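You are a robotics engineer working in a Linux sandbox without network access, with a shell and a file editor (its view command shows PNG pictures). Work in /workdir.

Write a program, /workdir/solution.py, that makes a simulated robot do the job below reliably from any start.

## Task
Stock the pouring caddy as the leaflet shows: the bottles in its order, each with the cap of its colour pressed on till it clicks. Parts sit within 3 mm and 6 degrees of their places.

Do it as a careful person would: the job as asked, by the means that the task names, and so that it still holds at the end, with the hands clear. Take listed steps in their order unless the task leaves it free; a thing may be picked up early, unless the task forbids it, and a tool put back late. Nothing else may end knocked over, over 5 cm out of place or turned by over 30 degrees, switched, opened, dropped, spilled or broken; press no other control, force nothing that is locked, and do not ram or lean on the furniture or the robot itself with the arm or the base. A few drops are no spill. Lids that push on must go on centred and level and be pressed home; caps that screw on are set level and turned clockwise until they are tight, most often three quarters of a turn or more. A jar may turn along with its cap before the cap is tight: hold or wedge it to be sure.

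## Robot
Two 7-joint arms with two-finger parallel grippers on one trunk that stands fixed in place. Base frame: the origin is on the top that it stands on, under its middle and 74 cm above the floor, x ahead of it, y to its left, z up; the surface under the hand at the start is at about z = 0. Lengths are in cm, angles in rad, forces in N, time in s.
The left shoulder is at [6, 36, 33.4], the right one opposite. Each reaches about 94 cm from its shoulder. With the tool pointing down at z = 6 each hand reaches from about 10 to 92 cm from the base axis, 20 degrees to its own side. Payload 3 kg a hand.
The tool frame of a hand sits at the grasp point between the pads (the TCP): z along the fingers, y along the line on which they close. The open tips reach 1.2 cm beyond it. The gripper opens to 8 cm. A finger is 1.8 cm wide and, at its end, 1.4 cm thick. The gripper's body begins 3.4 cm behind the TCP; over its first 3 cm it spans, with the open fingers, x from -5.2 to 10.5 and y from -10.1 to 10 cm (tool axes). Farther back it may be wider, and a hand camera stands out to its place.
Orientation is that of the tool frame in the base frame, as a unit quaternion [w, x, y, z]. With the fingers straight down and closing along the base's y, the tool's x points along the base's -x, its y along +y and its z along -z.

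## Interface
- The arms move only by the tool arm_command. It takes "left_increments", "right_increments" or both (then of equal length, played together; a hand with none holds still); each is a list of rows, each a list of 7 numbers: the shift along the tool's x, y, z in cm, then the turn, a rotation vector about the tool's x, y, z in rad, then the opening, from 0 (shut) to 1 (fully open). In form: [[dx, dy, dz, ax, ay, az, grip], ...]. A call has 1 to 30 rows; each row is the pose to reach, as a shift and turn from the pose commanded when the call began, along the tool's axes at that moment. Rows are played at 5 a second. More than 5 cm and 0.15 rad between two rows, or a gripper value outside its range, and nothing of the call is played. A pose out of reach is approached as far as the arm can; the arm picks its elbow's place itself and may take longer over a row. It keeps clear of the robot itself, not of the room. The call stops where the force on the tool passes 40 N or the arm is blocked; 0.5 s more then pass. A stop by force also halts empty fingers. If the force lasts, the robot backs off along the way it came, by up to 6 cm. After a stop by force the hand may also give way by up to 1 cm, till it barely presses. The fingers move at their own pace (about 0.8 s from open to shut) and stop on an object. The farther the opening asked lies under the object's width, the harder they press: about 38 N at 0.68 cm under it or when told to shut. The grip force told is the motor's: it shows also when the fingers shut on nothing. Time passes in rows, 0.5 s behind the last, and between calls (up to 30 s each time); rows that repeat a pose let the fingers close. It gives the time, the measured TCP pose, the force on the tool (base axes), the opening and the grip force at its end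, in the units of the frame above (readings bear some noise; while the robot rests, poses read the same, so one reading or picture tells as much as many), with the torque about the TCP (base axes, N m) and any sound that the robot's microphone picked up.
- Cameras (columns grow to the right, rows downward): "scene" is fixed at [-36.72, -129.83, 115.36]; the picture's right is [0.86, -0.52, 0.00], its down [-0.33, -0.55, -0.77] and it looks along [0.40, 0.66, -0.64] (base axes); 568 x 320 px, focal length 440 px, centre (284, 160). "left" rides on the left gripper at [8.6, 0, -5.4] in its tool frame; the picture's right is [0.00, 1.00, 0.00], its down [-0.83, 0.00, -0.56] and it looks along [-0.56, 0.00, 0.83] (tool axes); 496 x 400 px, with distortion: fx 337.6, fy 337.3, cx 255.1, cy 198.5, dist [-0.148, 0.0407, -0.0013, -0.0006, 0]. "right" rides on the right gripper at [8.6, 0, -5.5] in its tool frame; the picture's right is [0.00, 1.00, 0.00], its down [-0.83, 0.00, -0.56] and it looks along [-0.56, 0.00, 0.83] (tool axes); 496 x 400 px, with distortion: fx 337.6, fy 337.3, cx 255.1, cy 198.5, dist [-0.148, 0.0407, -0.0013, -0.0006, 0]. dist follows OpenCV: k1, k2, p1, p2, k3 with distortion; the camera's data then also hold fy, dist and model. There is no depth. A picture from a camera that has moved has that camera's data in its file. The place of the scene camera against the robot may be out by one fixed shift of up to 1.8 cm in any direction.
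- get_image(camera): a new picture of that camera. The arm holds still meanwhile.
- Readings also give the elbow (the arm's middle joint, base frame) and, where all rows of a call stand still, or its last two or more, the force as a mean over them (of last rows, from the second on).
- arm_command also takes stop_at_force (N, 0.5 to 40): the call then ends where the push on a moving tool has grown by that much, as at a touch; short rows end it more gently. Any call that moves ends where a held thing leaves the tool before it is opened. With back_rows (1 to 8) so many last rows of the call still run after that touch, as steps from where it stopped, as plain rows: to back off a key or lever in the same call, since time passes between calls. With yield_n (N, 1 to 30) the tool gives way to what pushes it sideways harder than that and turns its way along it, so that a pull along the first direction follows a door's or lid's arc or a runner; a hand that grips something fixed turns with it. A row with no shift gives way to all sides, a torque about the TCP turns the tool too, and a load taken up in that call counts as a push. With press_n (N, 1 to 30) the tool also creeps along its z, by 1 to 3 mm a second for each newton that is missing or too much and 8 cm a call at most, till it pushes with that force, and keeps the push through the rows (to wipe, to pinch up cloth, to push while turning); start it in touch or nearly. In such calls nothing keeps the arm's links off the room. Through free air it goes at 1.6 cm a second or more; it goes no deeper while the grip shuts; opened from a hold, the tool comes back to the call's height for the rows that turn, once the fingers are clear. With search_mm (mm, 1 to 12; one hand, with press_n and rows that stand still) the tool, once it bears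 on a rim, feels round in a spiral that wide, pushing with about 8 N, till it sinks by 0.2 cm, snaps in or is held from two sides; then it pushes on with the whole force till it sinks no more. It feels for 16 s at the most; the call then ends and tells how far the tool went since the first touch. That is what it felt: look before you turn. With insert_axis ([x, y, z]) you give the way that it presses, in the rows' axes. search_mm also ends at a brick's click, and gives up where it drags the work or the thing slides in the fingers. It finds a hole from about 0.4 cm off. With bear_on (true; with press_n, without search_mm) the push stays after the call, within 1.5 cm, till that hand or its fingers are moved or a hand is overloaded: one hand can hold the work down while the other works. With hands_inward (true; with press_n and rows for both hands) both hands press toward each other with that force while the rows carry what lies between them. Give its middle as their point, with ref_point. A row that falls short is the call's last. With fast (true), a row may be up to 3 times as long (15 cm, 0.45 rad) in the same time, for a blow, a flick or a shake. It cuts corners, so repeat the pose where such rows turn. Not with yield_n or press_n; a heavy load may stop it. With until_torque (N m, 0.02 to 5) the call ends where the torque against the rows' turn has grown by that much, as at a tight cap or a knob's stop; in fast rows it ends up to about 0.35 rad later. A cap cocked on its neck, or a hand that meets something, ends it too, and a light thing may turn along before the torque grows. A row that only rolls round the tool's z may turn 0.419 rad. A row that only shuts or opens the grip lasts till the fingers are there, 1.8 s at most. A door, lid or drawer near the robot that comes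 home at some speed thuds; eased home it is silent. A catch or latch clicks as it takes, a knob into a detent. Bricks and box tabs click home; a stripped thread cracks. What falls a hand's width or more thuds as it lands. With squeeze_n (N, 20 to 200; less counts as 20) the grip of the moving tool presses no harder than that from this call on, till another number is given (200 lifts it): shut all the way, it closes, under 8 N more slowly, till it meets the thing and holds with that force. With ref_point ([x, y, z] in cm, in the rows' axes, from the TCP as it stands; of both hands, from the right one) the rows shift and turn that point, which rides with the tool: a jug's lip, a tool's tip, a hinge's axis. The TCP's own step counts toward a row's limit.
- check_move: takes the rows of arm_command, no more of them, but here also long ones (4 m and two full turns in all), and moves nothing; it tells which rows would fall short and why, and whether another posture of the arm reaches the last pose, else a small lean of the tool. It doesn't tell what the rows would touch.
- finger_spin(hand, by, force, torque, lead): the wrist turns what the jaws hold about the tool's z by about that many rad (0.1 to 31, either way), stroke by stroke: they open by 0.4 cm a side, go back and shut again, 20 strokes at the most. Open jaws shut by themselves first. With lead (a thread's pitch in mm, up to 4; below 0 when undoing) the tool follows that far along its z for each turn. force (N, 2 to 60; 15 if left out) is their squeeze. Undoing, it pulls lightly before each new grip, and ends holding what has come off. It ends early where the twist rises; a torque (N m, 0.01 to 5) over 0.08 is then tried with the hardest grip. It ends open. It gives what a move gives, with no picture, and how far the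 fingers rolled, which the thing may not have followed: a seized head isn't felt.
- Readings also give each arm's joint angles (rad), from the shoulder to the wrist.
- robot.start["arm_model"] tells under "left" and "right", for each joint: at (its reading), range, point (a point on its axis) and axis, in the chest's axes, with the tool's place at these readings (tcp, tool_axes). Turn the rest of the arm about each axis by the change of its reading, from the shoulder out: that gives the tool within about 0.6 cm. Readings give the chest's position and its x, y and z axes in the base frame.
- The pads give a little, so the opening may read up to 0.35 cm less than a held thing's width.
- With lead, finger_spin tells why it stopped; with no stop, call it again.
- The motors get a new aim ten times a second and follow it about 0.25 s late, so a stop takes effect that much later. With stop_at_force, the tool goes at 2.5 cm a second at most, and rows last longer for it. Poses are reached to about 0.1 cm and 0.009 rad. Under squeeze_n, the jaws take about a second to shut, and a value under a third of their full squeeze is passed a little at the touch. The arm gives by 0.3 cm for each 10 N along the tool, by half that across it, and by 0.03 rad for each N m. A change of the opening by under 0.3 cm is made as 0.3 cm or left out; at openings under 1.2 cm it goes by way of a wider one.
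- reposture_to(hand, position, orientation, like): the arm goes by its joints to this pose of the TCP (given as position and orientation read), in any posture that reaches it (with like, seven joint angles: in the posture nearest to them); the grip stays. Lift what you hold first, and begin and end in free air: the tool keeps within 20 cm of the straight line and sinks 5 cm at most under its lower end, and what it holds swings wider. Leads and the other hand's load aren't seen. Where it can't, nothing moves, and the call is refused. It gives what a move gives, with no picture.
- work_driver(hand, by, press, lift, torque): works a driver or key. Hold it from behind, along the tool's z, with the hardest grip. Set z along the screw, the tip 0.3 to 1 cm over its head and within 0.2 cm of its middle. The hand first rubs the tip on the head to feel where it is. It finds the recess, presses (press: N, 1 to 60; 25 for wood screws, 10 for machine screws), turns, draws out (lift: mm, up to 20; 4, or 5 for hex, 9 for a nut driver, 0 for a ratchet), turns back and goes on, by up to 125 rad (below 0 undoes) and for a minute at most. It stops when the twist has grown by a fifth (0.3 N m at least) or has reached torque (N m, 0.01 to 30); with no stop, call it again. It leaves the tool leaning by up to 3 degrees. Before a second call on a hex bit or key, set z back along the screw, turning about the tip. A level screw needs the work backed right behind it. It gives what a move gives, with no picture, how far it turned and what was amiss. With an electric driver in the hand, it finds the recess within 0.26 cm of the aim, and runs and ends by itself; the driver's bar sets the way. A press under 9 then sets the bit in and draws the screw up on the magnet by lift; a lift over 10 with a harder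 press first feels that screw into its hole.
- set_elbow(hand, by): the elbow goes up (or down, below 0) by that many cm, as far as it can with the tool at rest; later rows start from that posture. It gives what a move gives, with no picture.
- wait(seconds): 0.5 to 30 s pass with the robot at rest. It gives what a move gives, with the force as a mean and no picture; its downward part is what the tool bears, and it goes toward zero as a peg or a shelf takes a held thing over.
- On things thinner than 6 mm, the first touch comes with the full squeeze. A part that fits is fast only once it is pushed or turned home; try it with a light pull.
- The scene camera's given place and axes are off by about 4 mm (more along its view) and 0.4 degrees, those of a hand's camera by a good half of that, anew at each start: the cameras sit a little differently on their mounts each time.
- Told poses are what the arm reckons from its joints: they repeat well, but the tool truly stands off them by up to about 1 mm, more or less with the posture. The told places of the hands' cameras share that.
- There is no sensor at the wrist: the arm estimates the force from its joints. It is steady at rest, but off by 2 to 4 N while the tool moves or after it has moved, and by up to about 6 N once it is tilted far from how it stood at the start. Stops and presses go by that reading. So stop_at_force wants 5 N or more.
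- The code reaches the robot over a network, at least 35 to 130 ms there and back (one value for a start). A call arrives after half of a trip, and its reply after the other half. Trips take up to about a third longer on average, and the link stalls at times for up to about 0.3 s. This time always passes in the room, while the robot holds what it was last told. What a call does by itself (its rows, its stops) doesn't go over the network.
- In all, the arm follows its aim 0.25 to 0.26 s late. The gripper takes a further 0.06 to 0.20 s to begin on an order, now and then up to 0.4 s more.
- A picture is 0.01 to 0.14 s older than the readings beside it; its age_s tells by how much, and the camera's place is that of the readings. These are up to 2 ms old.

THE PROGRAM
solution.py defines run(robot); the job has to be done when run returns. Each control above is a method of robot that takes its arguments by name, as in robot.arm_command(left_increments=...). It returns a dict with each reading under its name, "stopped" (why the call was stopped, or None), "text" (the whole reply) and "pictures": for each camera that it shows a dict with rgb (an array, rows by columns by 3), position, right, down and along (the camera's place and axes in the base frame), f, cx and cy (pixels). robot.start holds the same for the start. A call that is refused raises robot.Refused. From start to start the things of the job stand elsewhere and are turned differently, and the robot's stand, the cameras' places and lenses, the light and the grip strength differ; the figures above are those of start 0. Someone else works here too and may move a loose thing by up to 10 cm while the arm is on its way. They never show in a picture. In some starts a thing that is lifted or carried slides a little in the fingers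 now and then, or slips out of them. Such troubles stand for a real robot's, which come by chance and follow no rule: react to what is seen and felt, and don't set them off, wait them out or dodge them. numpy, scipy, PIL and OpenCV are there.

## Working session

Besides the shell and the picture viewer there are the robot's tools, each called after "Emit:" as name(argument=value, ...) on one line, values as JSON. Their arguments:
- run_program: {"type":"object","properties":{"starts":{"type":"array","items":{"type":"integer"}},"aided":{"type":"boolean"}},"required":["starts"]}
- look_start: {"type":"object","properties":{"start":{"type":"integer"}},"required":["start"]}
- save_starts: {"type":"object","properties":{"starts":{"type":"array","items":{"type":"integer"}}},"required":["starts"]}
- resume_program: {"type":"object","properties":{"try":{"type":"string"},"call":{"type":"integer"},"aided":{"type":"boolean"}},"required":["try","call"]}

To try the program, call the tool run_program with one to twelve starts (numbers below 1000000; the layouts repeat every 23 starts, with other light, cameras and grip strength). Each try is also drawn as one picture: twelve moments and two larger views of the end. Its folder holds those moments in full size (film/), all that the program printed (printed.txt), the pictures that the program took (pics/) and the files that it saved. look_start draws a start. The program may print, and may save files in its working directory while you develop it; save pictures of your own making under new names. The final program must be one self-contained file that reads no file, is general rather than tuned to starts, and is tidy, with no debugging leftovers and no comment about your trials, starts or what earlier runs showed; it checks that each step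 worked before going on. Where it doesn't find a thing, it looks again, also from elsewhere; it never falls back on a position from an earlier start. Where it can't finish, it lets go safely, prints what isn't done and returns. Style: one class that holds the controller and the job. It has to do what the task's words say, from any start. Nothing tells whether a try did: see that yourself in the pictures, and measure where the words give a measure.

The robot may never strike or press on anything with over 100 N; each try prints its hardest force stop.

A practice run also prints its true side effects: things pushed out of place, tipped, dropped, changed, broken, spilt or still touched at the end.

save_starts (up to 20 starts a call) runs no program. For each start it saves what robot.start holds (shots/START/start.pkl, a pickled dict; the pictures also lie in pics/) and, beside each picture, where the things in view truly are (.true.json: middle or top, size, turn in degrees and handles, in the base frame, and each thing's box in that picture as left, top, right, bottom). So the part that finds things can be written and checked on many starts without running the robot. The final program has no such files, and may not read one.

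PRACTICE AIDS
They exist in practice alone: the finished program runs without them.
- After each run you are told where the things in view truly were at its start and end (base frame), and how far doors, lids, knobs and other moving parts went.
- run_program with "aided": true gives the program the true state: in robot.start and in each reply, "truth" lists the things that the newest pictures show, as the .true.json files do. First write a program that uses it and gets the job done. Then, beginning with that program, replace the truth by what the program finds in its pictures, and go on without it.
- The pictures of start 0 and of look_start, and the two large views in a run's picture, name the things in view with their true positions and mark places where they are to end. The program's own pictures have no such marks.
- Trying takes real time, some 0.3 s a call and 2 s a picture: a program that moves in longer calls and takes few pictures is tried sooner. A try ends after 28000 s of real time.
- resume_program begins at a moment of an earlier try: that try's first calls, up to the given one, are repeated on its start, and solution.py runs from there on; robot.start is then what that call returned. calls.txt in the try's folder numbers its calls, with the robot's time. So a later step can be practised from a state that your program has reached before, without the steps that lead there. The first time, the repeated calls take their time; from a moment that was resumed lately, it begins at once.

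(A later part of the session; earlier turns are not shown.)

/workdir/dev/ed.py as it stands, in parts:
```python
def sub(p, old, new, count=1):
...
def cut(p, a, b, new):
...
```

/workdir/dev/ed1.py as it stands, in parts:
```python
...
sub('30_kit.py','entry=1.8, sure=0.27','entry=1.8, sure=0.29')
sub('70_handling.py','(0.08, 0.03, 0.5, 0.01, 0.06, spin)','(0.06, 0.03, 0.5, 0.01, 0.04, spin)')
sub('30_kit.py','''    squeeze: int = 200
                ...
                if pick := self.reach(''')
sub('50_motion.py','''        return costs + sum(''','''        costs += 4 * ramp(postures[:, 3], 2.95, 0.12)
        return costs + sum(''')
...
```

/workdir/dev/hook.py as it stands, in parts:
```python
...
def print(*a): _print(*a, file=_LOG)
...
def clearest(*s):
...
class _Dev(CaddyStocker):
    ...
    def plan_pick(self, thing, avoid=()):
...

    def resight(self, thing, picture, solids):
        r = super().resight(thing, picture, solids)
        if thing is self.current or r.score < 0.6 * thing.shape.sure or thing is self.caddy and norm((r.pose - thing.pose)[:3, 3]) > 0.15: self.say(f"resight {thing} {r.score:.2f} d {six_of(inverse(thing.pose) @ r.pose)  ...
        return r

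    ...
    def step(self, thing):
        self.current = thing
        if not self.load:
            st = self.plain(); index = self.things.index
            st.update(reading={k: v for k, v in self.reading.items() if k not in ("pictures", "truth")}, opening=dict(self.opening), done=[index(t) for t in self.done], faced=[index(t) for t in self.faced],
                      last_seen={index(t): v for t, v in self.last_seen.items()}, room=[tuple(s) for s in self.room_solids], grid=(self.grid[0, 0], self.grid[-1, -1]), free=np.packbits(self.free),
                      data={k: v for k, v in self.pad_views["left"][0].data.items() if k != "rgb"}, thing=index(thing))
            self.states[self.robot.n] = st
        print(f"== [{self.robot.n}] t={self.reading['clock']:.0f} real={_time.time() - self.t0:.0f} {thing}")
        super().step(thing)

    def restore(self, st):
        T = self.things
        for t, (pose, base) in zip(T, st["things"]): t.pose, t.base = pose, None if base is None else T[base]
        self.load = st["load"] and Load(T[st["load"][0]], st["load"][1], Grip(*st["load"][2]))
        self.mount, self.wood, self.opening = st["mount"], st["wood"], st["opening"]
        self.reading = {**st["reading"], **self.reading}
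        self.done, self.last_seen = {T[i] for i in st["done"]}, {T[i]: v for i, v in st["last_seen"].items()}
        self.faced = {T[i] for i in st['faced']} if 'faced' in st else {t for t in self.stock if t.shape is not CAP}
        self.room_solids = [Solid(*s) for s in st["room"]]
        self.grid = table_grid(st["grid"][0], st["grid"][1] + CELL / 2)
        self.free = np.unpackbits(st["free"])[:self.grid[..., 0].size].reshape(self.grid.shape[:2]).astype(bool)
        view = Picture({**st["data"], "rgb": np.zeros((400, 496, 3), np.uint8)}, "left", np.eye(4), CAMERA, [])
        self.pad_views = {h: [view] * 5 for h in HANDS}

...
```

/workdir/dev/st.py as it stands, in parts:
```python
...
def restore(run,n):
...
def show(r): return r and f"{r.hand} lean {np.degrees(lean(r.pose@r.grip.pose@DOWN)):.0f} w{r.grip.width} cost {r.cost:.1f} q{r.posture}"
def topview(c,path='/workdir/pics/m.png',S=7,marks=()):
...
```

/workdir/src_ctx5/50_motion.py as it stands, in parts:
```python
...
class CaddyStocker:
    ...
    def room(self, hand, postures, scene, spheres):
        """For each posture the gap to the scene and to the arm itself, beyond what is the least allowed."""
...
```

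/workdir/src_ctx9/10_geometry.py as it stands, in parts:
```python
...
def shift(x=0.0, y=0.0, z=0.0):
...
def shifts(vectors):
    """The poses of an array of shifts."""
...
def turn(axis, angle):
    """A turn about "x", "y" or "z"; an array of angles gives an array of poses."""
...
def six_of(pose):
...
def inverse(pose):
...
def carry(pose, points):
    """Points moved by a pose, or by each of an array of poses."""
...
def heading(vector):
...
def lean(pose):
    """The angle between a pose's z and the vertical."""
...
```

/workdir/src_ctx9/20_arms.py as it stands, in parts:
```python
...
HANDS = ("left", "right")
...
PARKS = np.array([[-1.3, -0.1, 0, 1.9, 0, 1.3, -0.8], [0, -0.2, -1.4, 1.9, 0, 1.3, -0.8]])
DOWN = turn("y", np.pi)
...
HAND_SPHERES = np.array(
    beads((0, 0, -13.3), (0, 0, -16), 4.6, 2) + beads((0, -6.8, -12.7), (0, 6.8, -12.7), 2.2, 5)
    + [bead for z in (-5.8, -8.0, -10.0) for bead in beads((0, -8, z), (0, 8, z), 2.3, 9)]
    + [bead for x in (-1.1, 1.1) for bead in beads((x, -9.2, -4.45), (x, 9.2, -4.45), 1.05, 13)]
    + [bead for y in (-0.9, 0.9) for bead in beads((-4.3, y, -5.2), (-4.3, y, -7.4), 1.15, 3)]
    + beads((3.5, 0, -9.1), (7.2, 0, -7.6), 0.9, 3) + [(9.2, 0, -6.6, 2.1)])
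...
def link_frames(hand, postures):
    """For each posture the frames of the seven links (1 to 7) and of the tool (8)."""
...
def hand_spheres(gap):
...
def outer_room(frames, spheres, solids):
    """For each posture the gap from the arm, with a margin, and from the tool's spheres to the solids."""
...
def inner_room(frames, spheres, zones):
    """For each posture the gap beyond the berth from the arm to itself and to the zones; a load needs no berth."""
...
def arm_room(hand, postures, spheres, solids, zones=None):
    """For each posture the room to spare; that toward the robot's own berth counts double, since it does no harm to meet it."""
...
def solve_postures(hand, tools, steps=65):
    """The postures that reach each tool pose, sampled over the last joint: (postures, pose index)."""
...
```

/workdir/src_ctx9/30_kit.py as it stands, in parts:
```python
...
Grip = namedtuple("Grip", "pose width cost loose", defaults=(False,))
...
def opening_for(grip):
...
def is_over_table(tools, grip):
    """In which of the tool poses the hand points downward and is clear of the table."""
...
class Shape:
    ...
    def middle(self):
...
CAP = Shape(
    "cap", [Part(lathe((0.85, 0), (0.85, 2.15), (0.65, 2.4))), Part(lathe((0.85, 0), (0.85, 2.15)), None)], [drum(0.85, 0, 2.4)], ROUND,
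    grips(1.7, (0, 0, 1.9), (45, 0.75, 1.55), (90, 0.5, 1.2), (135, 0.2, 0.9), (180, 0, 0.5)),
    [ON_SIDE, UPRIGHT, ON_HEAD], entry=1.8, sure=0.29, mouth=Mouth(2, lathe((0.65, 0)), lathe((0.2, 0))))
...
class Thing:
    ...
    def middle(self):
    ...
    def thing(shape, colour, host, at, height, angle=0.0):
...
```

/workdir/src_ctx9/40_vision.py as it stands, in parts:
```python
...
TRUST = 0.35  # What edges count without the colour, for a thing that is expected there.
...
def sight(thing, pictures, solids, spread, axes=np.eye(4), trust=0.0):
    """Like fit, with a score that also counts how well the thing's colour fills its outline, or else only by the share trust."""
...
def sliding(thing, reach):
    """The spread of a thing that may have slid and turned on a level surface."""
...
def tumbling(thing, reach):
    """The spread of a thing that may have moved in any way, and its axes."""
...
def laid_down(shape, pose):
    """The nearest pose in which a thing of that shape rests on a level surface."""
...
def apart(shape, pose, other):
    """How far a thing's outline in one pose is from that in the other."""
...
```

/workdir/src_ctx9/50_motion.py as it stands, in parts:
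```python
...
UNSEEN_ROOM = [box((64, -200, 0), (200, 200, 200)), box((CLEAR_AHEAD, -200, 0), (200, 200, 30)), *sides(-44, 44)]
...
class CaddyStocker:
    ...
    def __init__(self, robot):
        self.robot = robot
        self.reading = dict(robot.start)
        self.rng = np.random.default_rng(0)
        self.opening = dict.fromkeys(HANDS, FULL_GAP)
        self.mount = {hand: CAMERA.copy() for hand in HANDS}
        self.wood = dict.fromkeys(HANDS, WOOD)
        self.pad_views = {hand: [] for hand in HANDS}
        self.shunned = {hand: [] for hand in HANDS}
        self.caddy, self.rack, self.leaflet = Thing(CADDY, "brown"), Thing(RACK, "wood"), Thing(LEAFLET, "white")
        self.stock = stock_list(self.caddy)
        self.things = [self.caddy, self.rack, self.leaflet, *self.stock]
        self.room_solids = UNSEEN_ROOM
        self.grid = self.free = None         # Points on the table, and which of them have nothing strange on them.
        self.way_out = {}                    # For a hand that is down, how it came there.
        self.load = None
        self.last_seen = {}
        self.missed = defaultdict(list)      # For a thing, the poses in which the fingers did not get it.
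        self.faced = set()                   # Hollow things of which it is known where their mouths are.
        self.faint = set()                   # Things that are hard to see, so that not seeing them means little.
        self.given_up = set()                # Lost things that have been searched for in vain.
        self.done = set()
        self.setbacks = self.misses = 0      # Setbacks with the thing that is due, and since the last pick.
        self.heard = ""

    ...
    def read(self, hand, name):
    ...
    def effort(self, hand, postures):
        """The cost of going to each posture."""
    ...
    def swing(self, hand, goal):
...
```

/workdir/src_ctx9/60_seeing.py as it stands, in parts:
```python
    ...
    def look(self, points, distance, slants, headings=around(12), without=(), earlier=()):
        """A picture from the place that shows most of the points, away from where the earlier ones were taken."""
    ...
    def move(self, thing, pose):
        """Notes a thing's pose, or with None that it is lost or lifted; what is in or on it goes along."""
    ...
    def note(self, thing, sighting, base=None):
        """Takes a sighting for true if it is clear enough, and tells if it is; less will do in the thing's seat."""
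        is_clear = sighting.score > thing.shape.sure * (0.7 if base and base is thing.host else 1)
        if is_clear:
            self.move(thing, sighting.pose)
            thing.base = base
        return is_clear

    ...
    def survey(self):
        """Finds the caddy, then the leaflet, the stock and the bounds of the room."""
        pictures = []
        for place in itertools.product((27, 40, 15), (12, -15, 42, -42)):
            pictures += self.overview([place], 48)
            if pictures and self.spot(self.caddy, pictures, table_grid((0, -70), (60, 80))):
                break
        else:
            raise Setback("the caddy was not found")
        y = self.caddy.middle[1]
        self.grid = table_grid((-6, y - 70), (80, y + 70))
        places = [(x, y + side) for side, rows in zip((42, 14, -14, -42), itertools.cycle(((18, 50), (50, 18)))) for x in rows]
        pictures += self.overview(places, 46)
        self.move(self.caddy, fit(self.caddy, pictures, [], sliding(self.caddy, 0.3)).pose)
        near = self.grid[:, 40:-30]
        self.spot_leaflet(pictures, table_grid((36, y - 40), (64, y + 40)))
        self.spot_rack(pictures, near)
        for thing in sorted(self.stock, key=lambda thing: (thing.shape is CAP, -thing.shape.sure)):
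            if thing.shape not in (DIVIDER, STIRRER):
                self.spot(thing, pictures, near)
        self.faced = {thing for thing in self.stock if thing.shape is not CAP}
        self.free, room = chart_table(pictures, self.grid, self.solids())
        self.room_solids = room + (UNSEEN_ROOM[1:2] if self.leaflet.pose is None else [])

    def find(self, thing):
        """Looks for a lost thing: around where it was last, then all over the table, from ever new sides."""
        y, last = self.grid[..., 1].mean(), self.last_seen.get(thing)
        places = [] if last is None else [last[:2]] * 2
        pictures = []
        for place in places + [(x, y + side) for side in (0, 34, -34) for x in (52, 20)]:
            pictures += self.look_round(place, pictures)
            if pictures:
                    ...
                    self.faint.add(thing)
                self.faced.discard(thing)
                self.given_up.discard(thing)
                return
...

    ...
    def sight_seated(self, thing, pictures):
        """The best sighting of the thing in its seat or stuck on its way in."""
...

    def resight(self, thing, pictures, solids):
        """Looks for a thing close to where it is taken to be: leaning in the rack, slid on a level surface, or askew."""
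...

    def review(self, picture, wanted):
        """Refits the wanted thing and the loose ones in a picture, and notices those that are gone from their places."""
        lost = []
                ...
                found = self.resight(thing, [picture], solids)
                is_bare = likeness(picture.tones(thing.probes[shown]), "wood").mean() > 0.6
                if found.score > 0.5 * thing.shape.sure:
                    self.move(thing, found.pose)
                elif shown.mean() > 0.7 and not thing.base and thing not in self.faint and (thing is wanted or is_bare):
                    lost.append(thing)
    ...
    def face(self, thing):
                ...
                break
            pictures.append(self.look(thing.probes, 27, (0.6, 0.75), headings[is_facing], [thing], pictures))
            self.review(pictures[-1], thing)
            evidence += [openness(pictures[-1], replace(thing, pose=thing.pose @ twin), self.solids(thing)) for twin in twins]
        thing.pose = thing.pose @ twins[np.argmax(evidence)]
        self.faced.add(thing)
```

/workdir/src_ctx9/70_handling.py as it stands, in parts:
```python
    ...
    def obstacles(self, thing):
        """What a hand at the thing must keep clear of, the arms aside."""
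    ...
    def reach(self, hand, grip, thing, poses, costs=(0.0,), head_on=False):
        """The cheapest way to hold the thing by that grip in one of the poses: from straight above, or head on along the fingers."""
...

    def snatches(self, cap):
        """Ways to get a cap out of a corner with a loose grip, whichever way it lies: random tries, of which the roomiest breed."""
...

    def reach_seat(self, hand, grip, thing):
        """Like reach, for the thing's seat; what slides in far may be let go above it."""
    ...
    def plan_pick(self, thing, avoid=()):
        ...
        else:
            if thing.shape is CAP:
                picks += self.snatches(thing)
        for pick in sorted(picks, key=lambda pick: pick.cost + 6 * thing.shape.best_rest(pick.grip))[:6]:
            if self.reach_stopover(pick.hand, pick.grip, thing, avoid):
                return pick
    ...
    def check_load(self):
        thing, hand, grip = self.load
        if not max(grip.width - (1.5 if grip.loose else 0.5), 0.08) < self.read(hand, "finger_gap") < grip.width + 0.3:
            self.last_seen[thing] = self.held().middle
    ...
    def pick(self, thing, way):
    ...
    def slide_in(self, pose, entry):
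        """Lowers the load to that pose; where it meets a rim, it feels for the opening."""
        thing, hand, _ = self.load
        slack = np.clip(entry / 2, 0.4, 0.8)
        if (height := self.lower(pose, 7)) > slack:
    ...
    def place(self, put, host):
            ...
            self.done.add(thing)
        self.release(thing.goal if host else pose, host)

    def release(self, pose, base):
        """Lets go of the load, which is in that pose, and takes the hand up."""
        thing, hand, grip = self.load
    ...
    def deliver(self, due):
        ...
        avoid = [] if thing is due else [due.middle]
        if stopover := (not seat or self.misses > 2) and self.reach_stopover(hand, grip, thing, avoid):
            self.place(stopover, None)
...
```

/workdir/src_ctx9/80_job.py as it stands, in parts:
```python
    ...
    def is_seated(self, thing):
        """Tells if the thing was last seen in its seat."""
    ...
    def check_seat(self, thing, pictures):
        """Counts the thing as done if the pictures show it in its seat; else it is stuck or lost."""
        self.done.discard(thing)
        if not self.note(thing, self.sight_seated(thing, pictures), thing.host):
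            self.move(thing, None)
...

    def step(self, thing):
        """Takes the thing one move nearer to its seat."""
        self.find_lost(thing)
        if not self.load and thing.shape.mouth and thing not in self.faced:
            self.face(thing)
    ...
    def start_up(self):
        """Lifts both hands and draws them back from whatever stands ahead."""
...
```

```bash
cd /workdir/dev && cat > /tmp/e.py <<'EOF'
from ed import *
# A: after a doubtful stopover the thing is looked for anew
sub('70_handling.py', '''        thing, hand, _ = self.load
        local = inverse(host.pose)''', '''        thing, hand, grip = self.load
        local = inverse(host.pose)''')
sub('70_handling.py', '''        self.release(thing.goal if host else pose, host)
''', '''        self.release(thing.goal if host else pose, host)
        if not host and (grip.loose or self.misses):
            self.move(thing, None)
''')
# E: unfaced things
sub('50_motion.py', '''        self.faced = set()                   # Hollow things of which it is known where their mouths are.''',
 '''        self.unfaced = {thing for thing in self.stock if thing.shape is CAP}  # Their mouths may be at either end.''')
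sub('60_seeing.py', '''        self.faced = {thing for thing in self.stock if thing.shape is not CAP}
''', '')
sub('60_seeing.py', '''                self.faced.discard(thing)
''', '''                if thing.shape.mouth:
                    self.unfaced.add(thing)
''')
sub('60_seeing.py', '''            pictures.append(self.look(thing.probes, 27, (0.6, 0.75), headings[is_facing], [thing], pictures))
''', '''            try:
                pictures.append(self.look(thing.probes, 27, (0.6, 0.75), headings[is_facing], [thing], pictures))
            except Setback:
                return
''')
sub('60_seeing.py', '''        self.faced.add(thing)
''', '''        self.unfaced.discard(thing)
''')
sub('80_job.py', '''if not self.load and thing.shape.mouth and thing not in self.faced:''', '''if not self.load and thing in self.unfaced:''')
sub('70_handling.py', '''(not seat or self.misses > 2) and''', '''(not seat or self.misses > 2 or thing in self.unfaced) and''')
# C: inspection needs evidence against
sub('60_seeing.py', '''        is_clear = sighting.score > thing.shape.sure * (0.7 if base and base is thing.host else 1)
''', '''        is_clear = sighting.score > thing.shape.sure * (0.4 if thing in self.done else 0.7 if base and base is thing.host else 1)
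''')
cut('80_job.py', '''        self.done.discard(thing)
        if not self.note''', '    def step', '''        is_seen = self.note(thing, self.sight_seated(thing, pictures), thing.host)
        if is_seen and self.is_seated(thing):
            self.done.add(thing)
            self.move(thing, thing.goal)
        else:
            self.done.discard(thing)
            self.move(thing, thing.pose if is_seen else None)

''')
# A: review looks farther for the wanted thing
cut('60_seeing.py', '    def resight(', '    def review', '''    def resight(self, thing, pictures, solids, doubt=1):
        """Looks for a thing close to where it is taken to be: leaning in the rack, slid on a level surface, or askew."""
        if thing.base is self.rack:
            return sight(thing, pictures, solids, doubt * np.array((0.08, 0.04, 0.04, 0.025, 0.012, 0.01)), thing.pose, TRUST)
        if thing.is_level:
            return sight(thing, pictures, solids, sliding(thing, 0.3 * doubt), trust=TRUST)
        askew, level = sight(thing, pictures, solids, *tumbling(thing, 0.15 * doubt), TRUST), laid_down(thing.shape, thing.pose)
        if thing.base or apart(thing.shape, thing.pose, level) > 1:
            return askew
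        return clearest(self.resight(replace(thing, pose=level), pictures, solids, doubt), askew)

''')
sub('60_seeing.py', '''                is_bare = likeness''', '''                if thing is wanted and found.score < thing.shape.sure:
                    found = clearest(found, self.resight(thing, [picture], solids, 3))
                is_bare = likeness''')
sub('60_seeing.py', '''elif shown.mean() > 0.7 and not thing.base and thing not in''', '''elif shown.mean() > 0.7 and thing.base in (None, self.rack) and thing not in''')
# B: wide snatches
cut('70_handling.py', '    def snatches(', '    def reach_seat', '''    def snatches(self, cap, width):
        """Ways to get a cap out of a corner with a loose grip, whichever way it lies: random tries, of which the roomiest breed.

        In a wide grip the cap may lie nearer to one finger, which then sweeps it to the middle.
        """
        low, high = np.array([(0, -1.1, -0.9, 1.4 - width / 2, 0.5), (2 * np.pi, 1.1, 0.9, width / 2 - 1.4, 0.85)])
        grip = Grip(shift(z=1.8) @ DOWN, width, 4 + 0.4 * width, True)
        spheres, scene = hand_spheres(opening_for(grip)), self.obstacles(cap)
        tries = self.rng.uniform(low, high, (2500, 5))
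        for count in (80, 60, 0):
            tools = shift(*cap.middle) @ turn("z", tries[:, 0]) @ shifts(tries[:, 2:]) @ turn("y", tries[:, 1]) @ DOWN
            gaps = scene.room(carry(tools, spheres[:, :3]), spheres[:, 3]) - 9 * ~is_over_table(tools, grip)
            order = np.argsort(-np.minimum(gaps, 0.6) - self.rng.uniform(0, 0.1, len(gaps)))
            chosen = tries[order[:240]]
            tries = np.clip(tries[order[:count]].repeat(12, 0) + 0.04 * (high - low) * self.rng.normal(size=(12 * count, 5)), low, high)
        poses, costs = tools[order[:240]] @ inverse(grip.pose), 3 * chosen[:, 2] ** 2 + 0.3 * np.abs(chosen[:, 3]) + 3 * (chosen[:, 4] - 0.5)
        picks, stand_in = [], replace(cap, shape=replace(CAP, spins=1))
        for hand, part in itertools.product(HANDS, (0, 1)):
            if pick := self.reach(hand, grip, stand_in, poses[part::2], costs[part::2], True):
                tool = pick.pose @ grip.pose
                swept = shift(*tool[:3, 1] * (tool[:3, 1] @ (tool[:3, 3] - cap.middle))) @ cap.pose
                picks.append(pick._replace(pose=swept, grip=grip._replace(pose=inverse(swept) @ tool)))
        return picks

''')
sub('70_handling.py', '''        else:
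            if thing.shape is CAP:
                picks += self.snatches(thing)
''', '''        else:
            for width in (2.8, 5.0, 7.1) if thing.shape is CAP else ():
                if width < 3 or min((pick.cost for pick in picks), default=99) > 16:
                    picks += self.snatches(thing, width)
''')
sub('70_handling.py', '''if not max(grip.width - (1.5 if grip.loose else 0.5), 0.08) <''', '''if not (1.3 if grip.loose else max(grip.width - 0.5, 0.08)) <''')
EOF
python3 /tmp/e.py && sed -i 's/def resight(self, thing, picture, solids):/def resight(self, thing, picture, solids, doubt=1):/; s/r = super().resight(thing, picture, solids)/r = super().resight(thing, picture, solids, doubt)/' hook.py && cd .. && python3 dev/build.py dev && grep -n "no pick" runs/018_start0/log.txt | head -4
```

```text
Traceback (most recent call last):
  File "/tmp/e.py", line 1, in <module>
    from ed import *
ModuleNotFoundError: No module named 'ed'
```

```bash
cd /workdir/dev && PYTHONPATH=. python3 /tmp/e.py && sed -i 's/def resight(self, thing, picture, solids):/def resight(self, thing, picture, solids, doubt=1):/; s/r = super().resight(thing, picture, solids)/r = super().resight(thing, picture, solids, doubt)/; s/faced=\[index(t) for t in self.faced\]/unfaced=[index(t) for t in self.unfaced]/' hook.py && python3 - <<'EOF'
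s=open('hook.py').read()
s=s.replace("self.faced = {T[i] for i in st['faced']} if 'faced' in st else {t for t in self.stock if t.shape is not CAP}","self.unfaced = {T[i] for i in st['unfaced']} if 'unfaced' in st else {t for t in self.stock if t.shape.mouth and T.index(t) not in st['faced']}")
open('hook.py','w').write(s)
EOF
cd .. && python3 dev/build.py dev && grep -n "no pick" runs/018_start0/log.txt | head -4; cat dev/lib.py | head -30
cat > dev/t60.py <<'EOF'
from st import *
run,n,i=sys.argv[1],int(sys.argv[2]),int(sys.argv[3])
c=restore(run,n); t=c.stock[i]; print(t,t.middle)
for w in (2.8,5,7.1):
    t0=time.process_time(); print(w,[show(p) for p in c.snatches(t,w)],round(time.process_time()-t0,1))
t0=time.process_time(); print(show(c.plan_pick(t)),time.process_time()-t0)
EOF
```

```text
2104 lines
116:  [306] no pick for red cap [ 17.62 -36.78   0.85]
128:  [332] no pick for red cap [ 17.49 -36.53   0.85]
139:  [355] no pick for red cap [ 17.55 -36.44   0.85]
150:  [386] no pick for red cap [ 17.55 -36.44   0.85]
import sys,glob; sys.path.insert(0,'/workdir/dev')
from data import *
exec(compile(''.join(open(_f).read() for _f in sorted(glob.glob('/workdir/src/[0-9]*.py'))),'/workdir/dev/all.py','exec')); open('/workdir/dev/all.py','w').write(''.join(open(_f).read() for _f in sorted(glob.glob('/workdir/src/[0-9]*.py'))))
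np.set_printoptions(precision=2,suppress=True,linewidth=220)
KINDS={'pouring caddy':(CADDY,'brown',0),'split cup':(SPLIT_CUP,'white',90),'cup divider':(DIVIDER,'teal',90),'paint stirrer':(STIRRER,'table',0),'measuring cup':(MEASURING_CUP,'sky',0),'flower strainer':(STRAINER,'pink',0),'small black canvas':(CANVAS,'black',0)}
def true_thing(t):
    n=t['name']
    if n.endswith('paint bottle'): sh,c,a=BOTTLE,n.split()[0],0
    elif n.endswith('spout cap'): sh,c,a=CAP,n.split()[0],0
    elif n in KINDS: sh,c,a=KINDS[n]
    else: return None
    return Thing(sh,c,shift(*t['centre'])@turn('z',np.radians(t['yaw']+a))@turn('y',-np.radians(t['tilt']) if t['tilt']>20 else 0)@shift(*-sh.middle))
def true_things(s): return [t for t in map(true_thing,truth(s)) if t]
def tool_of(rd,h):
    T=shift(*rd[h+'_position']); T[:3,:3]=Rotation.from_quat(np.roll(rd[h+'_orientation'],-1)).as_matrix(); return T
def pictures_of(log,mounts=None):
    out=[]
    for i,c,p,rd,_ in pics(log):
        if c=='scene': continue
        T=tool_of(rd,c); o=OTHER[c]
        P=Picture(p,c,T,(mounts or {}).get(c,CAMERA),finger_solids(T,rd[c+'_finger_gap'])+TRUNK+arm_solids(o,np.array(rd[o+'_joint angles']))+arm_solids(c,np.array(rd[c+'_joint angles']),False)[:12])
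        P.balance([]); P.index=i; P.rd=rd; out.append(P)
    return out
def draw(P,things,solids=(),sc=2,crop=None,col=(0,255,0)):
    im=cv2.resize(P.data['rgb'],None,fx=sc,fy=sc,interpolation=cv2.INTER_CUBIC); al=[]
    for t in things:
        pts,n,_=outline(P,t,solids); uv=(P.project(pts)+.5)*sc-.5 if len(pts) else np.zeros((0,2)); al.append(uv)
        for u in uv: cv2.circle(im,tuple(np.int32(u*16)),12,col,-1,shift=4)
    if crop:
        c=np.vstack(al).mean(0).astype(int); im=cv2.copyMakeBorder(im,crop,crop,crop,crop,0)[c[1]:c[1]+2*crop,c[0]:c[0]+2*crop]
```

```bash
cd /workdir/dev && export OMP_NUM_THREADS=1 OPENBLAS_NUM_THREADS=1 && python3 t60.py 018_start0 355 7; bash sb.sh 2>/dev/null; python3 sb.py 018 | cut -c1-260 | head -60
```

```text
red cap [ 17.55 -36.44   0.85]
2.8 [] 0.9
5 [] 0.7
7.1 [] 0.7
None 2.3436279339999997
start0 [184] blue bottle: it EMPTY | [228] green cap: it GONE | [408] red cap: NOPLAN x6 | [460] yellow cap: it does not go in x6 | [562] yellow cap: the left arm cannot get out of the way | [624] orange cap: it EMPTY | [703] orange cap: NOPLAN x7 | [936] birc
start2 [298] THUD | [298] red cap: stopped (left hand): the held thing left the tool | [335] red cap: NOPLAN x6 | [687] sky measuring cup: no free way for the left arm
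start3 [399] purple cap: it EMPTY | [665] black canvas: no free way for the right arm
start4 [0] survey: missing ['pink strainer'] | [74] red bottle: it EMPTY | [147] purple bottle: it EMPTY | [197] purple bottle: the arm strays from its way x3 | [281] blue bottle: the left arm falls short | [434] yellow cap: it EMPTY | [696] THUD | [696] teal 
start7 [326] yellow cap: it GONE | [352] yellow cap: the arm strays from its way | [599] white split cup: no free way for the left arm x2
start8 [46] green bottle: it EMPTY | [142] purple bottle: it EMPTY | [272] green cap: it GONE | [780] birch stirrer: it does not go in x2
start9 [567] white split cup: the arm strays from its way | [676] black canvas: it does not go in | [735] pink strainer: no free way for the left arm | [784] sky measuring cup: it does not go in | [871] birch stirrer: it does not go in x4
start10 [100] yellow bottle: the arm strays from its way | [307] yellow cap: it GONE | [458] orange cap: it does not go in x7 | [584] THUD | [891] orange cap: NOPLAN x12
start11 [0] survey: missing ['green cap', 'white split cup'] | [180] blue bottle: the arm strays from its way | [253] green cap: NOPLAN | [266] green cap: row 3 (left hand): the force on the tool changed by as much as was ask | [276] green cap: it EMPTY | [336
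start14 [83] red bottle: the arm strays from its way | [129] purple bottle: no free way for the left arm x3 | [305] red cap: it GONE | [329] red cap: no place to look from x9 | [542] white split cup: the left arm falls short x3 | [633] black canvas: the left a
start19 [359] yellow cap: it GONE | [612] teal divider: row 8 (right hand): the force on the tool changed by as much as was as | [648] teal divider: row 9 (right hand): the force on the tool changed by as much as was as x4 | [693] teal divider: row 9 (left han
start22 [0] survey: missing ['wood rack', 'teal divider', 'teal divider', 'birch stirrer', 'birch stirrer'] | [329] yellow cap: no place to look from x10 | [395] THUD | [395] orange cap: stopped (left hand): the held thing left the tool | [459] blue cap: no pl
```

```bash
cd /workdir/dev && export OMP_NUM_THREADS=1 OPENBLAS_NUM_THREADS=1 && cat > t61.py <<'EOF'
from st import *
run,n,i=sys.argv[1],int(sys.argv[2]),int(sys.argv[3])
c=restore(run,n); cap=c.stock[i]; print(cap,cap.middle)
old=c.reach
def reach(hand,grip,thing,poses,costs,head_on):
    tools=poses@grip.pose; sp=hand_spheres(opening_for(grip)); sc=c.obstacles(thing); lifts=-tools[:,:3,2]
    g=[sc.room(np.hstack([carry(tools,part[:,:3])+run*lifts[:,None] for run in np.linspace(0,2.6,3)]),np.tile(part[:,3],3)) for part in (sp[:len(HAND_SPHERES)],sp[len(HAND_SPHERES):])]
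    ok=(g[0]>.25)&(g[1]>.05)&is_over_table(tools,grip); q,ix=solve_postures(hand,tools[ok],41) if ok.any() else ([],[])
    print(hand,grip.width,'hand',g[0].max().round(2),'finger',g[1].max().round(2),'ok',ok.sum(),'postures',len(q),'lean',np.degrees(np.percentile(lean(tools@DOWN),[0,50,100])).round(),'yaw',np.degrees(np.percentile([heading(t[:3,1])%np.pi for t in tools],[0,50,100])).round())
    if len(q):
        for park in PARKS:
            S=c.scene(hand,park,0,cap); F=link_frames(hand,q)
            print('   outer',outer_room(F,sp,S[0]).max().round(2),'inner',inner_room(F,sp,S[1]).max().round(2),'both',arm_room(hand,q,sp,*S).max().round(2))
    return old(hand,grip,thing,poses,costs,head_on)
c.reach=reach
for w in (2.8,5,7.1): c.snatches(cap,w)
topview(c,marks=[cap.middle])
EOF
python3 t61.py 018_start0 355 7
```

```text
red cap [ 17.55 -36.44   0.85]
left 2.8 hand 0.02 finger 0.58 ok 0 postures 0 lean [25. 30. 54.] yaw [ 43.  80. 113.]
left 2.8 hand -0.03 finger 0.6 ok 0 postures 0 lean [23. 31. 54.] yaw [ 46.  84. 116.]
right 2.8 hand 0.02 finger 0.58 ok 0 postures 0 lean [25. 30. 54.] yaw [ 43.  80. 113.]
right 2.8 hand -0.03 finger 0.6 ok 0 postures 0 lean [23. 31. 54.] yaw [ 46.  84. 116.]
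left 5 hand 0.01 finger 1.27 ok 0 postures 0 lean [22. 30. 53.] yaw [ 51.  91. 121.]
left 5 hand -0.03 finger 1.19 ok 0 postures 0 lean [22. 30. 54.] yaw [ 47.  90. 126.]
right 5 hand 0.01 finger 1.27 ok 0 postures 0 lean [22. 30. 53.] yaw [ 51.  91. 121.]
right 5 hand -0.03 finger 1.19 ok 0 postures 0 lean [22. 30. 54.] yaw [ 47.  90. 126.]
left 7.1 hand 0.27 finger 1.49 ok 0 postures 0 lean [20. 30. 55.] yaw [ 57.  90. 121.]
left 7.1 hand 0.32 finger 1.48 ok 0 postures 0 lean [15. 30. 54.] yaw [ 52.  88. 120.]
right 7.1 hand 0.27 finger 1.49 ok 0 postures 0 lean [20. 30. 55.] yaw [ 57.  90. 121.]
right 7.1 hand 0.32 finger 1.48 ok 0 postures 0 lean [15. 30. 54.] yaw [ 52.  88. 120.]
```

View /workdir/pics/m.png

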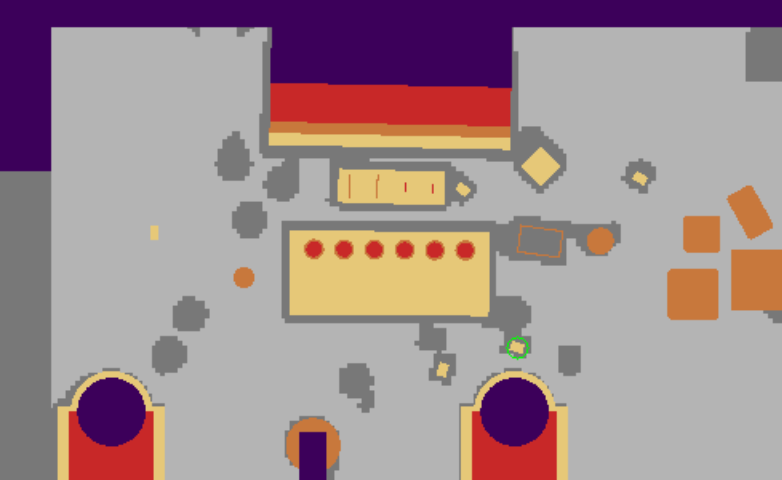

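```bash
cd /workdir/dev && ls e*.py && cat build.py && cat e3.py | head -50 && grep -l "check_move" *.py
```

```text
e1.py
e2.py
e3.py
e4.py
ed.py
ed1.py
"usage: build.py final | dev [only=0,1,2] [resume=RUN:CALL (my numbering)] [exp=FILE]"
import sys,glob,pickle,base64,zlib
src=''.join(open(f).read() for f in sorted(glob.glob('/workdir/src/[0-9]*.py')))
if sys.argv[1]=='dev':
    o=dict(a.split('=') for a in sys.argv[2:]); src+=open('/workdir/dev/hook.py').read()
    src+=f"_ONLY = {eval('['+o['only']+']') if 'only' in o else None}\n"
    if 'resume' in o:
        run,call=o['resume'].split(':'); call=int(call); d=pickle.load(open(f'/workdir/runs/{run}/rec.pkl','rb'))
        k=max(n for n in d['states'] if n<=call); st=d['states'][k]; log=d['log'][:call-d['first']+1]
        for n,note in d['notes']:
            if k<n<=call: st.update(note)
        for nm,kw,r in log:
            if isinstance(r,dict): st['reading'].update({a:b for a,b in r.items() if a not in('pictures','truth')})
            for h in('left','right'):
                if h+'_increments' in kw: st['opening'][h]=kw[h+'_increments'][-1][6]*8
        theirs=d.get('skew',0); theirs+=sum(isinstance(r,str) for _,_,r in log)
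        print('resume_program call =',call-theirs)
        src+=f"_FIRST = {call-theirs}\n_STATE = _pickle.loads(_zlib.decompress(_b64.b64decode({base64.b64encode(zlib.compress(pickle.dumps(st)))!r})))\n"
    else: src+="_FIRST, _STATE = 0, None\n"
    if 'exp' in o: src+=open(o['exp']).read()
compile(src,'s','exec'); open('/workdir/solution.py','w').write(src); print(len(src.split('\n')),'lines')

_work = _Dev.work
def _drops(self):
    _work(self)
    self.notes.append(("drops", self.robot.n))
    rng = np.random.default_rng(int(abs(self.caddy.middle[1]) * 100))
    for i in (int(rng.integers(6)), 6 + int(rng.integers(6)), 19, 18, 17, 16, 15, 14, 13, 12):
        t = self.stock[i]; self.done.discard(t); self.current = t
        try:
            if t.pose is None: continue
            way = self.plan_pick(t)
            if not way: continue
            self.pick(t, way); hand = self.load.hand
            for _ in range(30):
                target = self.caddy.middle + rng.uniform((-14, -38, 0), (16, 38, 0)); tool = self.tool(hand); tool[:2, 3] = target[:2]; tool[2, 3] += 1.5
                Q, _i = solve_postures(hand, tool[None])
                if len(Q): Q = Q[arm_room(hand, Q, self.spheres(hand), *self.scene(hand, self.posture(OTHER[hand]), 10)) > 1.5]
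                if len(Q): self.swing(hand, Q[np.argmin(self.effort(hand, Q))]); break
            self.last_seen[t] = self.held().middle; self.opening[hand] = FULL_GAP; self.load = None
            self.play(hand, [np.r_[rng.normal(size=3) * (1, 1, 0), rng.normal(size=3) * 0.03] * k for k in (0.6, 1.2, 1.8)])
            self.call("wait", seconds=2); n = self.robot.n; pics = []
            for _ in range(3): pics += self.overview([self.last_seen[t][:2]], 36, pics)
            tr = self.true_of(t, self.last_seen[t])
            print("DROP", i, n, self.robot.n, self.last_seen[t], tr and {k: tr[k] for k in tr if k != "box"})
        except Setback as e:
            print("drop failed", t, e); self.recover()
            if self.load: self.set_fingers(self.load.hand, FULL_GAP); self.load = None
    self.notes = [n for n in self.notes if n[0] != "drops"]
_Dev.work = _drops
```

```bash
cd /workdir/dev && cat > e5.py <<'EOF'

def _zones(self):
    self.start_up(); self.room_solids = UNSEEN_ROOM
    self.park("right", PARKS[0]); hand = "left"; out = []
    base = shift(34, -30, 22) @ DOWN
    for yaw in (0, 45, 90, 135, 180):
        top = shift(36, -36, 24) @ turn("z", np.radians(yaw)) @ DOWN
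        Q, _ = solve_postures(hand, top[None]); Q = Q[arm_room(hand, Q, self.spheres(hand), *self.scene(hand, PARKS[0], 10)) > 1.5]
        if not len(Q): print("none", yaw); continue
        try: self.swing(hand, Q[np.argmin(self.effort(hand, Q))])
        except Setback as e: print(e); continue
        for tilt in (0, 20, 40):
            for z in (1.5, 8):
                poses = [shift(x, -36, z) @ turn("y", np.radians(tilt)) @ turn("z", np.radians(yaw)) @ DOWN for x in np.r_[36, np.arange(28, 13.6, -0.5)]]
                rows = [[*map(float, six_of(inverse(self.tool(hand)) @ p)), 0.45] for p in poses]
                try: r = self.robot._r.check_move(left_increments=rows)
                except Exception as e: print("refused", str(e)[:200]); continue
                print("CHK", yaw, tilt, z, r["text"].split("\n")[0][:420] if 0 else r["text"][:900].replace("\n", " | "))
_Dev.work = _zones
EOF
cd .. && python3 dev/build.py dev exp=dev/e5.py
```

```text
2123 lines
```

Emit:
run_program(starts=[0], aided=true)

```text
start 0: the program ran to its end; ended at 31 s after 43 calls; force stops 0; side effects: none; picture: runs/019_start0/film.png
truly, at the start (base frame, cm): pouring caddy middle [30.7, -13.7, 2.1], turned -90.0 degrees; red paint bottle middle [39.9, 11.0, 4.9], turned 43.0 degrees; orange paint bottle middle [15.9, 25.6, 4.9], turned 33.0 degrees; yellow paint bottle middle [11.2, -7.7, 4.9], turned 166.0 degrees; blue paint bottle middle [50.0, 13.9, 4.9], turned -147.0 degrees; purple paint bottle middle [46.5, 5.3, 4.9], turned -58.0 degrees; split cup middle [36.5, -40.5, 2.5], turned -97.0 degrees; cup divider middle [46.3, -6.3, 3.8], turned -92.0 degrees; paint stirrer middle [46.0, -16.1, 6.3], turned -2.0 degrees; cup divider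 middle [46.2, -11.3, 3.8], turned -92.0 degrees; paint stirrer middle [45.9, -21.1, 6.3], turned -2.0 degrees; measuring cup middle [22.9, -36.1, 2.4], turned 179.0 degrees; flower strainer middle [36.5, -51.3, 2.7], turned 116.0 degrees; small black canvas middle [49.7, -40.7, 0.9], turned 44.0 degrees; red spout cap middle [17.6, -36.5, 0.9], turned -107.0 degrees; orange spout cap middle [45.7, -26.6, 0.9], turned -130.0 degrees
truly, at the end (base frame, cm): pouring caddy middle [30.7, -13.7, 2.1], turned -90.0 degrees; red paint bottle middle [39.9, 11.0, 4.9], turned 43.0 degrees; orange paint bottle middle [15.9, 25.6, 4.9], turned 33.0 degrees; green paint bottle middle [23.1, 21.8, 4.9], turned -37.0 degrees; blue paint bottle middle [50.0, 13.9, 4.9], turned -147.0 degrees; purple paint bottle middle [46.5, 5.3, 4.9], turned -58.0 degrees; split cup middle [36.5, -40.5, 2.5], turned -97.0 degrees; cup divider middle [46.3, -6.3, 3.8], turned -92.0 degrees; paint stirrer middle [46.0, -16.1, 6.3], turned -2.0 degrees; cup divider middle [46.2, -11.3, 3.8], turned -92.0 degrees; paint stirrer middle [45.9, -21.1, 6.3], turned -2.0 degrees; measuring cup middle [22.9, -36.1, 2.4], turned 179.0 degrees; flower strainer middle [36.5, -51.3, 2.7], turned 116.0 degrees; small black canvas middle [49.7, -40.7, 0.9], turned 44.0 degrees; red spout cap middle [17.6, -36.5, 0.9], turned -107.0 degrees; yellow spout cap middle [15.4, -46.0, 0.9], turned 176.0 degrees
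not done: ['green bottle', 'red bottle', 'yellow bottle', 'purple bottle', 'orange bottle', 'blue bottle', 'green cap', 'red cap', 'yellow cap', 'purple cap', 'orange cap', 'blue cap', 'white split cup', 'teal divider', 'teal divider', 'black canvas', 'pink strainer', 'sky measuring cup', 'birch stirrer', 'birch stirrer']
END calls 13 t=30 real=29 cpu=1
```

```bash
cd /workdir && head -c 1500 runs/019_start0/log.txt; echo; cut -c1-230 runs/019_start0/log.txt | tail -28
```

```text
CHK 0 0 1.5 left hand would fall short: row 5, 6, 7, 8, 9, 10, 11, 12, 13, 14, 15, 16, 17, 18, 19, 20, 21, 22, 23, 24, 25, 26, 27, 28, 29, 30 (row 5: the arm would meet the robot's body; short by 0.6 cm and 0.0 rad; no clear posture reaches the last pose from here)
CHK 0 0 8 left hand would fall short: row 3, 4, 5, 6, 7, 8, 9, 10, 11, 12, 13, 14, 15, 16, 17, 18, 19, 20, 21, 22, 23, 24, 25, 26, 27, 28, 29, 30 (row 3: the arm would meet the other arm; short by 0.5 cm and 0.0 rad; no clear posture reaches the last pose from here)
CHK 0 20 1.5 left hand would fall short: row 1, 11, 12, 13, 14, 15, 16, 17, 18, 19, 20, 21, 22, 23, 24, 25, 26, 27, 28, 29, 30 (row 1: the arm is stretched; short by 3.9 cm and 0.07 rad; no clear posture reaches the last pose from here)
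CHK 0 20 8 left hand would fall short: row 1, 10, 16, 17, 18, 19, 20, 21, 22, 23, 24, 25, 26, 27, 28, 29, 30 (row 1: the arm is stretched; short by 1.0 cm and 0.017 rad; no clear posture reaches the last pose from here)
CHK 0 40 1.5 left hand would fall short: row 1, 2, 3, 4, 5, 18, 19, 20, 21, 22, 23, 24, 25, 26, 27, 28, 29, 30 (row 1: the arm is stretched; short by 12.1 cm and 0.384 rad; no clear posture reaches the last pose from here)
CHK 0 40 8 left hand would fall short: row 1, 2, 20, 24, 25, 26, 27, 28, 29, 30 (row 1: the arm is stretched; short by 8.5 cm and 0.367 rad; no clear posture reaches the last pose from here)
CHK 45 0 1.5 left hand would fall short: row 8, 9, 10, 11, 12, 13, 14, 15, 16, 17, 18, 19, 20, 2
CHK 0 20 1.5 left hand would fall short: row 1, 11, 12, 13, 14, 15, 16, 17, 18, 19, 20, 21, 22, 23, 24, 25, 26, 27, 28, 29, 30 (row 1: the arm is stretched; short by 3.9 cm and 0.07 rad; no clear posture reaches the last pose from
CHK 0 20 8 left hand would fall short: row 1, 10, 16, 17, 18, 19, 20, 21, 22, 23, 24, 25, 26, 27, 28, 29, 30 (row 1: the arm is stretched; short by 1.0 cm and 0.017 rad; no clear posture reaches the last pose from here)
CHK 0 40 1.5 left hand would fall short: row 1, 2, 3, 4, 5, 18, 19, 20, 21, 22, 23, 24, 25, 26, 27, 28, 29, 30 (row 1: the arm is stretched; short by 12.1 cm and 0.384 rad; no clear posture reaches the last pose from here)
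CHK 0 40 8 left hand would fall short: row 1, 2, 20, 24, 25, 26, 27, 28, 29, 30 (row 1: the arm is stretched; short by 8.5 cm and 0.367 rad; no clear posture reaches the last pose from here)
CHK 45 0 1.5 left hand would fall short: row 8, 9, 10, 11, 12, 13, 14, 15, 16, 17, 18, 19, 20, 21, 22, 23, 24, 25, 26, 27, 28, 29, 30 (row 8: the arm would meet the other arm; short by 0.8 cm and 0.0 rad; no clear posture reaches 
CHK 45 0 8 left hand would fall short: row 2, 3, 4, 5, 6, 7, 8, 9, 10, 11, 12, 13, 14, 15, 16, 17, 18, 19, 20, 21, 22, 23, 24, 25, 26, 27, 28, 29, 30 (row 2: the arm would meet the other arm; short by 5.6 cm and 0.0 rad; no clear 
CHK 45 20 1.5 left hand would fall short: row 1, 17, 18, 19, 20, 21, 22, 23, 24, 25, 26, 27, 28, 29, 30 (row 1: the arm is stretched; short by 4.1 cm and 0.07 rad; no clear posture reaches the last pose from here)
CHK 45 20 8 left hand would fall short: row 1, 5, 6, 7, 8, 9, 10, 11, 12, 13, 14, 15, 16, 17, 18, 19, 20, 21, 22, 23, 24, 25, 26, 27, 28, 29, 30 (row 1: the arm is stretched; short by 1.4 cm and 0.035 rad; no clear posture reaches
CHK 45 40 1.5 left hand would fall short: row 1, 2, 3, 4, 5, 6, 19, 20, 21, 22, 23, 24, 25, 26, 27, 28, 29, 30 (row 1: the arm is stretched; short by 11.3 cm and 0.349 rad; no clear posture reaches the last pose from here)
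CHK 45 40 8 left hand would fall short: row 1, 2, 19, 20, 21, 22, 23, 24, 25, 26, 27, 28, 29, 30 (row 1: the arm is stretched; short by 8.9 cm and 0.384 rad; no clear posture reaches the last pose from here)
CHK 90 0 1.5 left hand would fall short: row 6, 7, 8, 9, 10, 11, 12, 13, 14, 15, 16, 17, 18, 19, 20, 21, 22, 23, 24, 25, 26, 27, 28, 29, 30 (row 6: the arm would meet the robot's body; short by 0.4 cm and 0.0 rad; no clear posture
CHK 90 0 8 left hand would fall short: row 3, 4, 5, 6, 7, 8, 9, 10, 11, 12, 13, 14, 15, 16, 17, 18, 19, 20, 21, 22, 23, 24, 25, 26, 27, 28, 29, 30 (row 3: the arm would meet the other arm; short by 0.4 cm and 0.0 rad; no clear pos
CHK 90 20 1.5 left hand would fall short: row 1, 10, 11, 12, 13, 14, 15, 16, 17, 18, 19, 20, 21, 22, 23, 24, 25, 26, 27, 28, 29, 30 (row 1: the arm is stretched; short by 4.2 cm and 0.07 rad; no clear posture reaches the last pose
CHK 90 20 8 left hand would fall short: row 1, 10, 11, 12, 13, 14, 15, 16, 17, 18, 19, 20, 21, 22, 23, 24, 25, 26, 27, 28, 29, 30 (row 1: the arm is stretched; short by 1.0 cm and 0.017 rad; no clear posture reaches the last pose 
CHK 90 40 1.5 left hand would fall short: row 1, 2, 3, 4, 5, 6, 16, 17, 18, 19, 20, 21, 22, 23, 24, 25, 26, 27, 28, 29, 30 (row 1: the arm is stretched; short by 12.1 cm and 0.384 rad; no clear posture reaches the last pose from h
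CHK 90 40 8 left hand would fall short: row 1, 2, 16, 17, 18, 19, 20, 21, 22, 23, 24, 25, 26, 27, 28, 29, 30 (row 1: the arm is stretched; short by 9.1 cm and 0.401 rad; no clear posture reaches the last pose from here)
CHK 135 0 1.5 left hand would fall short: row 12, 13, 14, 15, 16, 17, 18, 19, 20, 21, 22, 23, 24, 25, 26, 27, 28, 29, 30 (row 12: the arm would meet the robot's body; short by 0.4 cm and 0.0 rad; no clear posture reaches the last 
CHK 135 0 8 left hand would fall short: row 3, 4, 5, 6, 7, 8, 9, 10, 11, 12, 13, 14, 15, 16, 17, 18, 19, 20, 21, 22, 23, 24, 25, 26, 27, 28, 29, 30 (row 3: the arm would meet the other arm; short by 0.5 cm and 0.0 rad; no clear po
CHK 135 20 1.5 left hand would fall short: row 1, 18, 19, 20, 21, 22, 23, 24, 25, 26, 27, 28, 29, 30 (row 1: the arm is stretched; short by 3.4 cm and 0.052 rad; no clear posture reaches the last pose from here)
CHK 135 20 8 left hand would fall short: row 1, 9, 16, 17, 18, 19, 20, 21, 22, 23, 24, 25, 26, 27, 28, 29, 30 (row 1: the arm is stretched; short by 1.3 cm and 0.035 rad; no clear posture reaches the last pose from here)
CHK 135 40 1.5 left hand would fall short: row 1, 2, 3, 4, 5, 20, 21, 22, 23, 24, 25, 26, 27, 28, 29, 30 (row 1: the arm is stretched; short by 12.0 cm and 0.367 rad; no clear posture reaches the last pose from here)
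CHK 135 40 8 left hand would fall short: row 1, 2, 20, 21, 22, 23, 24, 25, 26, 27, 28, 29, 30 (row 1: the arm is stretched; short by 8.5 cm and 0.367 rad; no clear posture reaches the last pose from here)
CHK 180 0 1.5 left hand would fall short: row 16, 17, 18, 19, 20, 21, 22, 23, 24, 25, 26, 27, 28, 29, 30 (row 16: the arm would meet the other arm; short by 0.5 cm and 0.0 rad; no clear posture reaches the last pose from here)
CHK 180 0 8 left hand would fall short: row 3, 4, 5, 6, 7, 8, 9, 10, 11, 12, 13, 14, 15, 16, 17, 18, 19, 20, 21, 22, 23, 24, 25, 26, 27, 28, 29, 30 (row 3: the arm would meet the other arm; short by 0.4 cm and 0.0 rad; no clear po
CHK 180 20 1.5 left hand would fall short: row 1, 19, 20, 21, 22, 23, 24, 25, 26, 27, 28, 29, 30 (row 1: the arm is stretched; short by 3.9 cm and 0.07 rad; no clear posture reaches the last pose from here)
CHK 180 20 8 left hand would fall short: row 1, 9, 16, 17, 18, 19, 20, 21, 22, 23, 24, 25, 26, 27, 28, 29, 30 (row 1: the arm is stretched; short by 1.6 cm and 0.035 rad; no clear posture reaches the last pose from here)
CHK 180 40 1.5 left hand would fall short: row 1, 2, 3, 4, 5, 24, 25, 26, 27, 28, 29, 30 (row 1: the arm is stretched; short by 12.1 cm and 0.384 rad; no clear posture reaches the last pose from here)
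CHK 180 40 8 left hand would fall short: row 1, 2, 20, 24, 25, 26, 27, 28, 29, 30 (row 1: the arm is stretched; short by 8.9 cm and 0.384 rad; no clear posture reaches the last pose from here)
```

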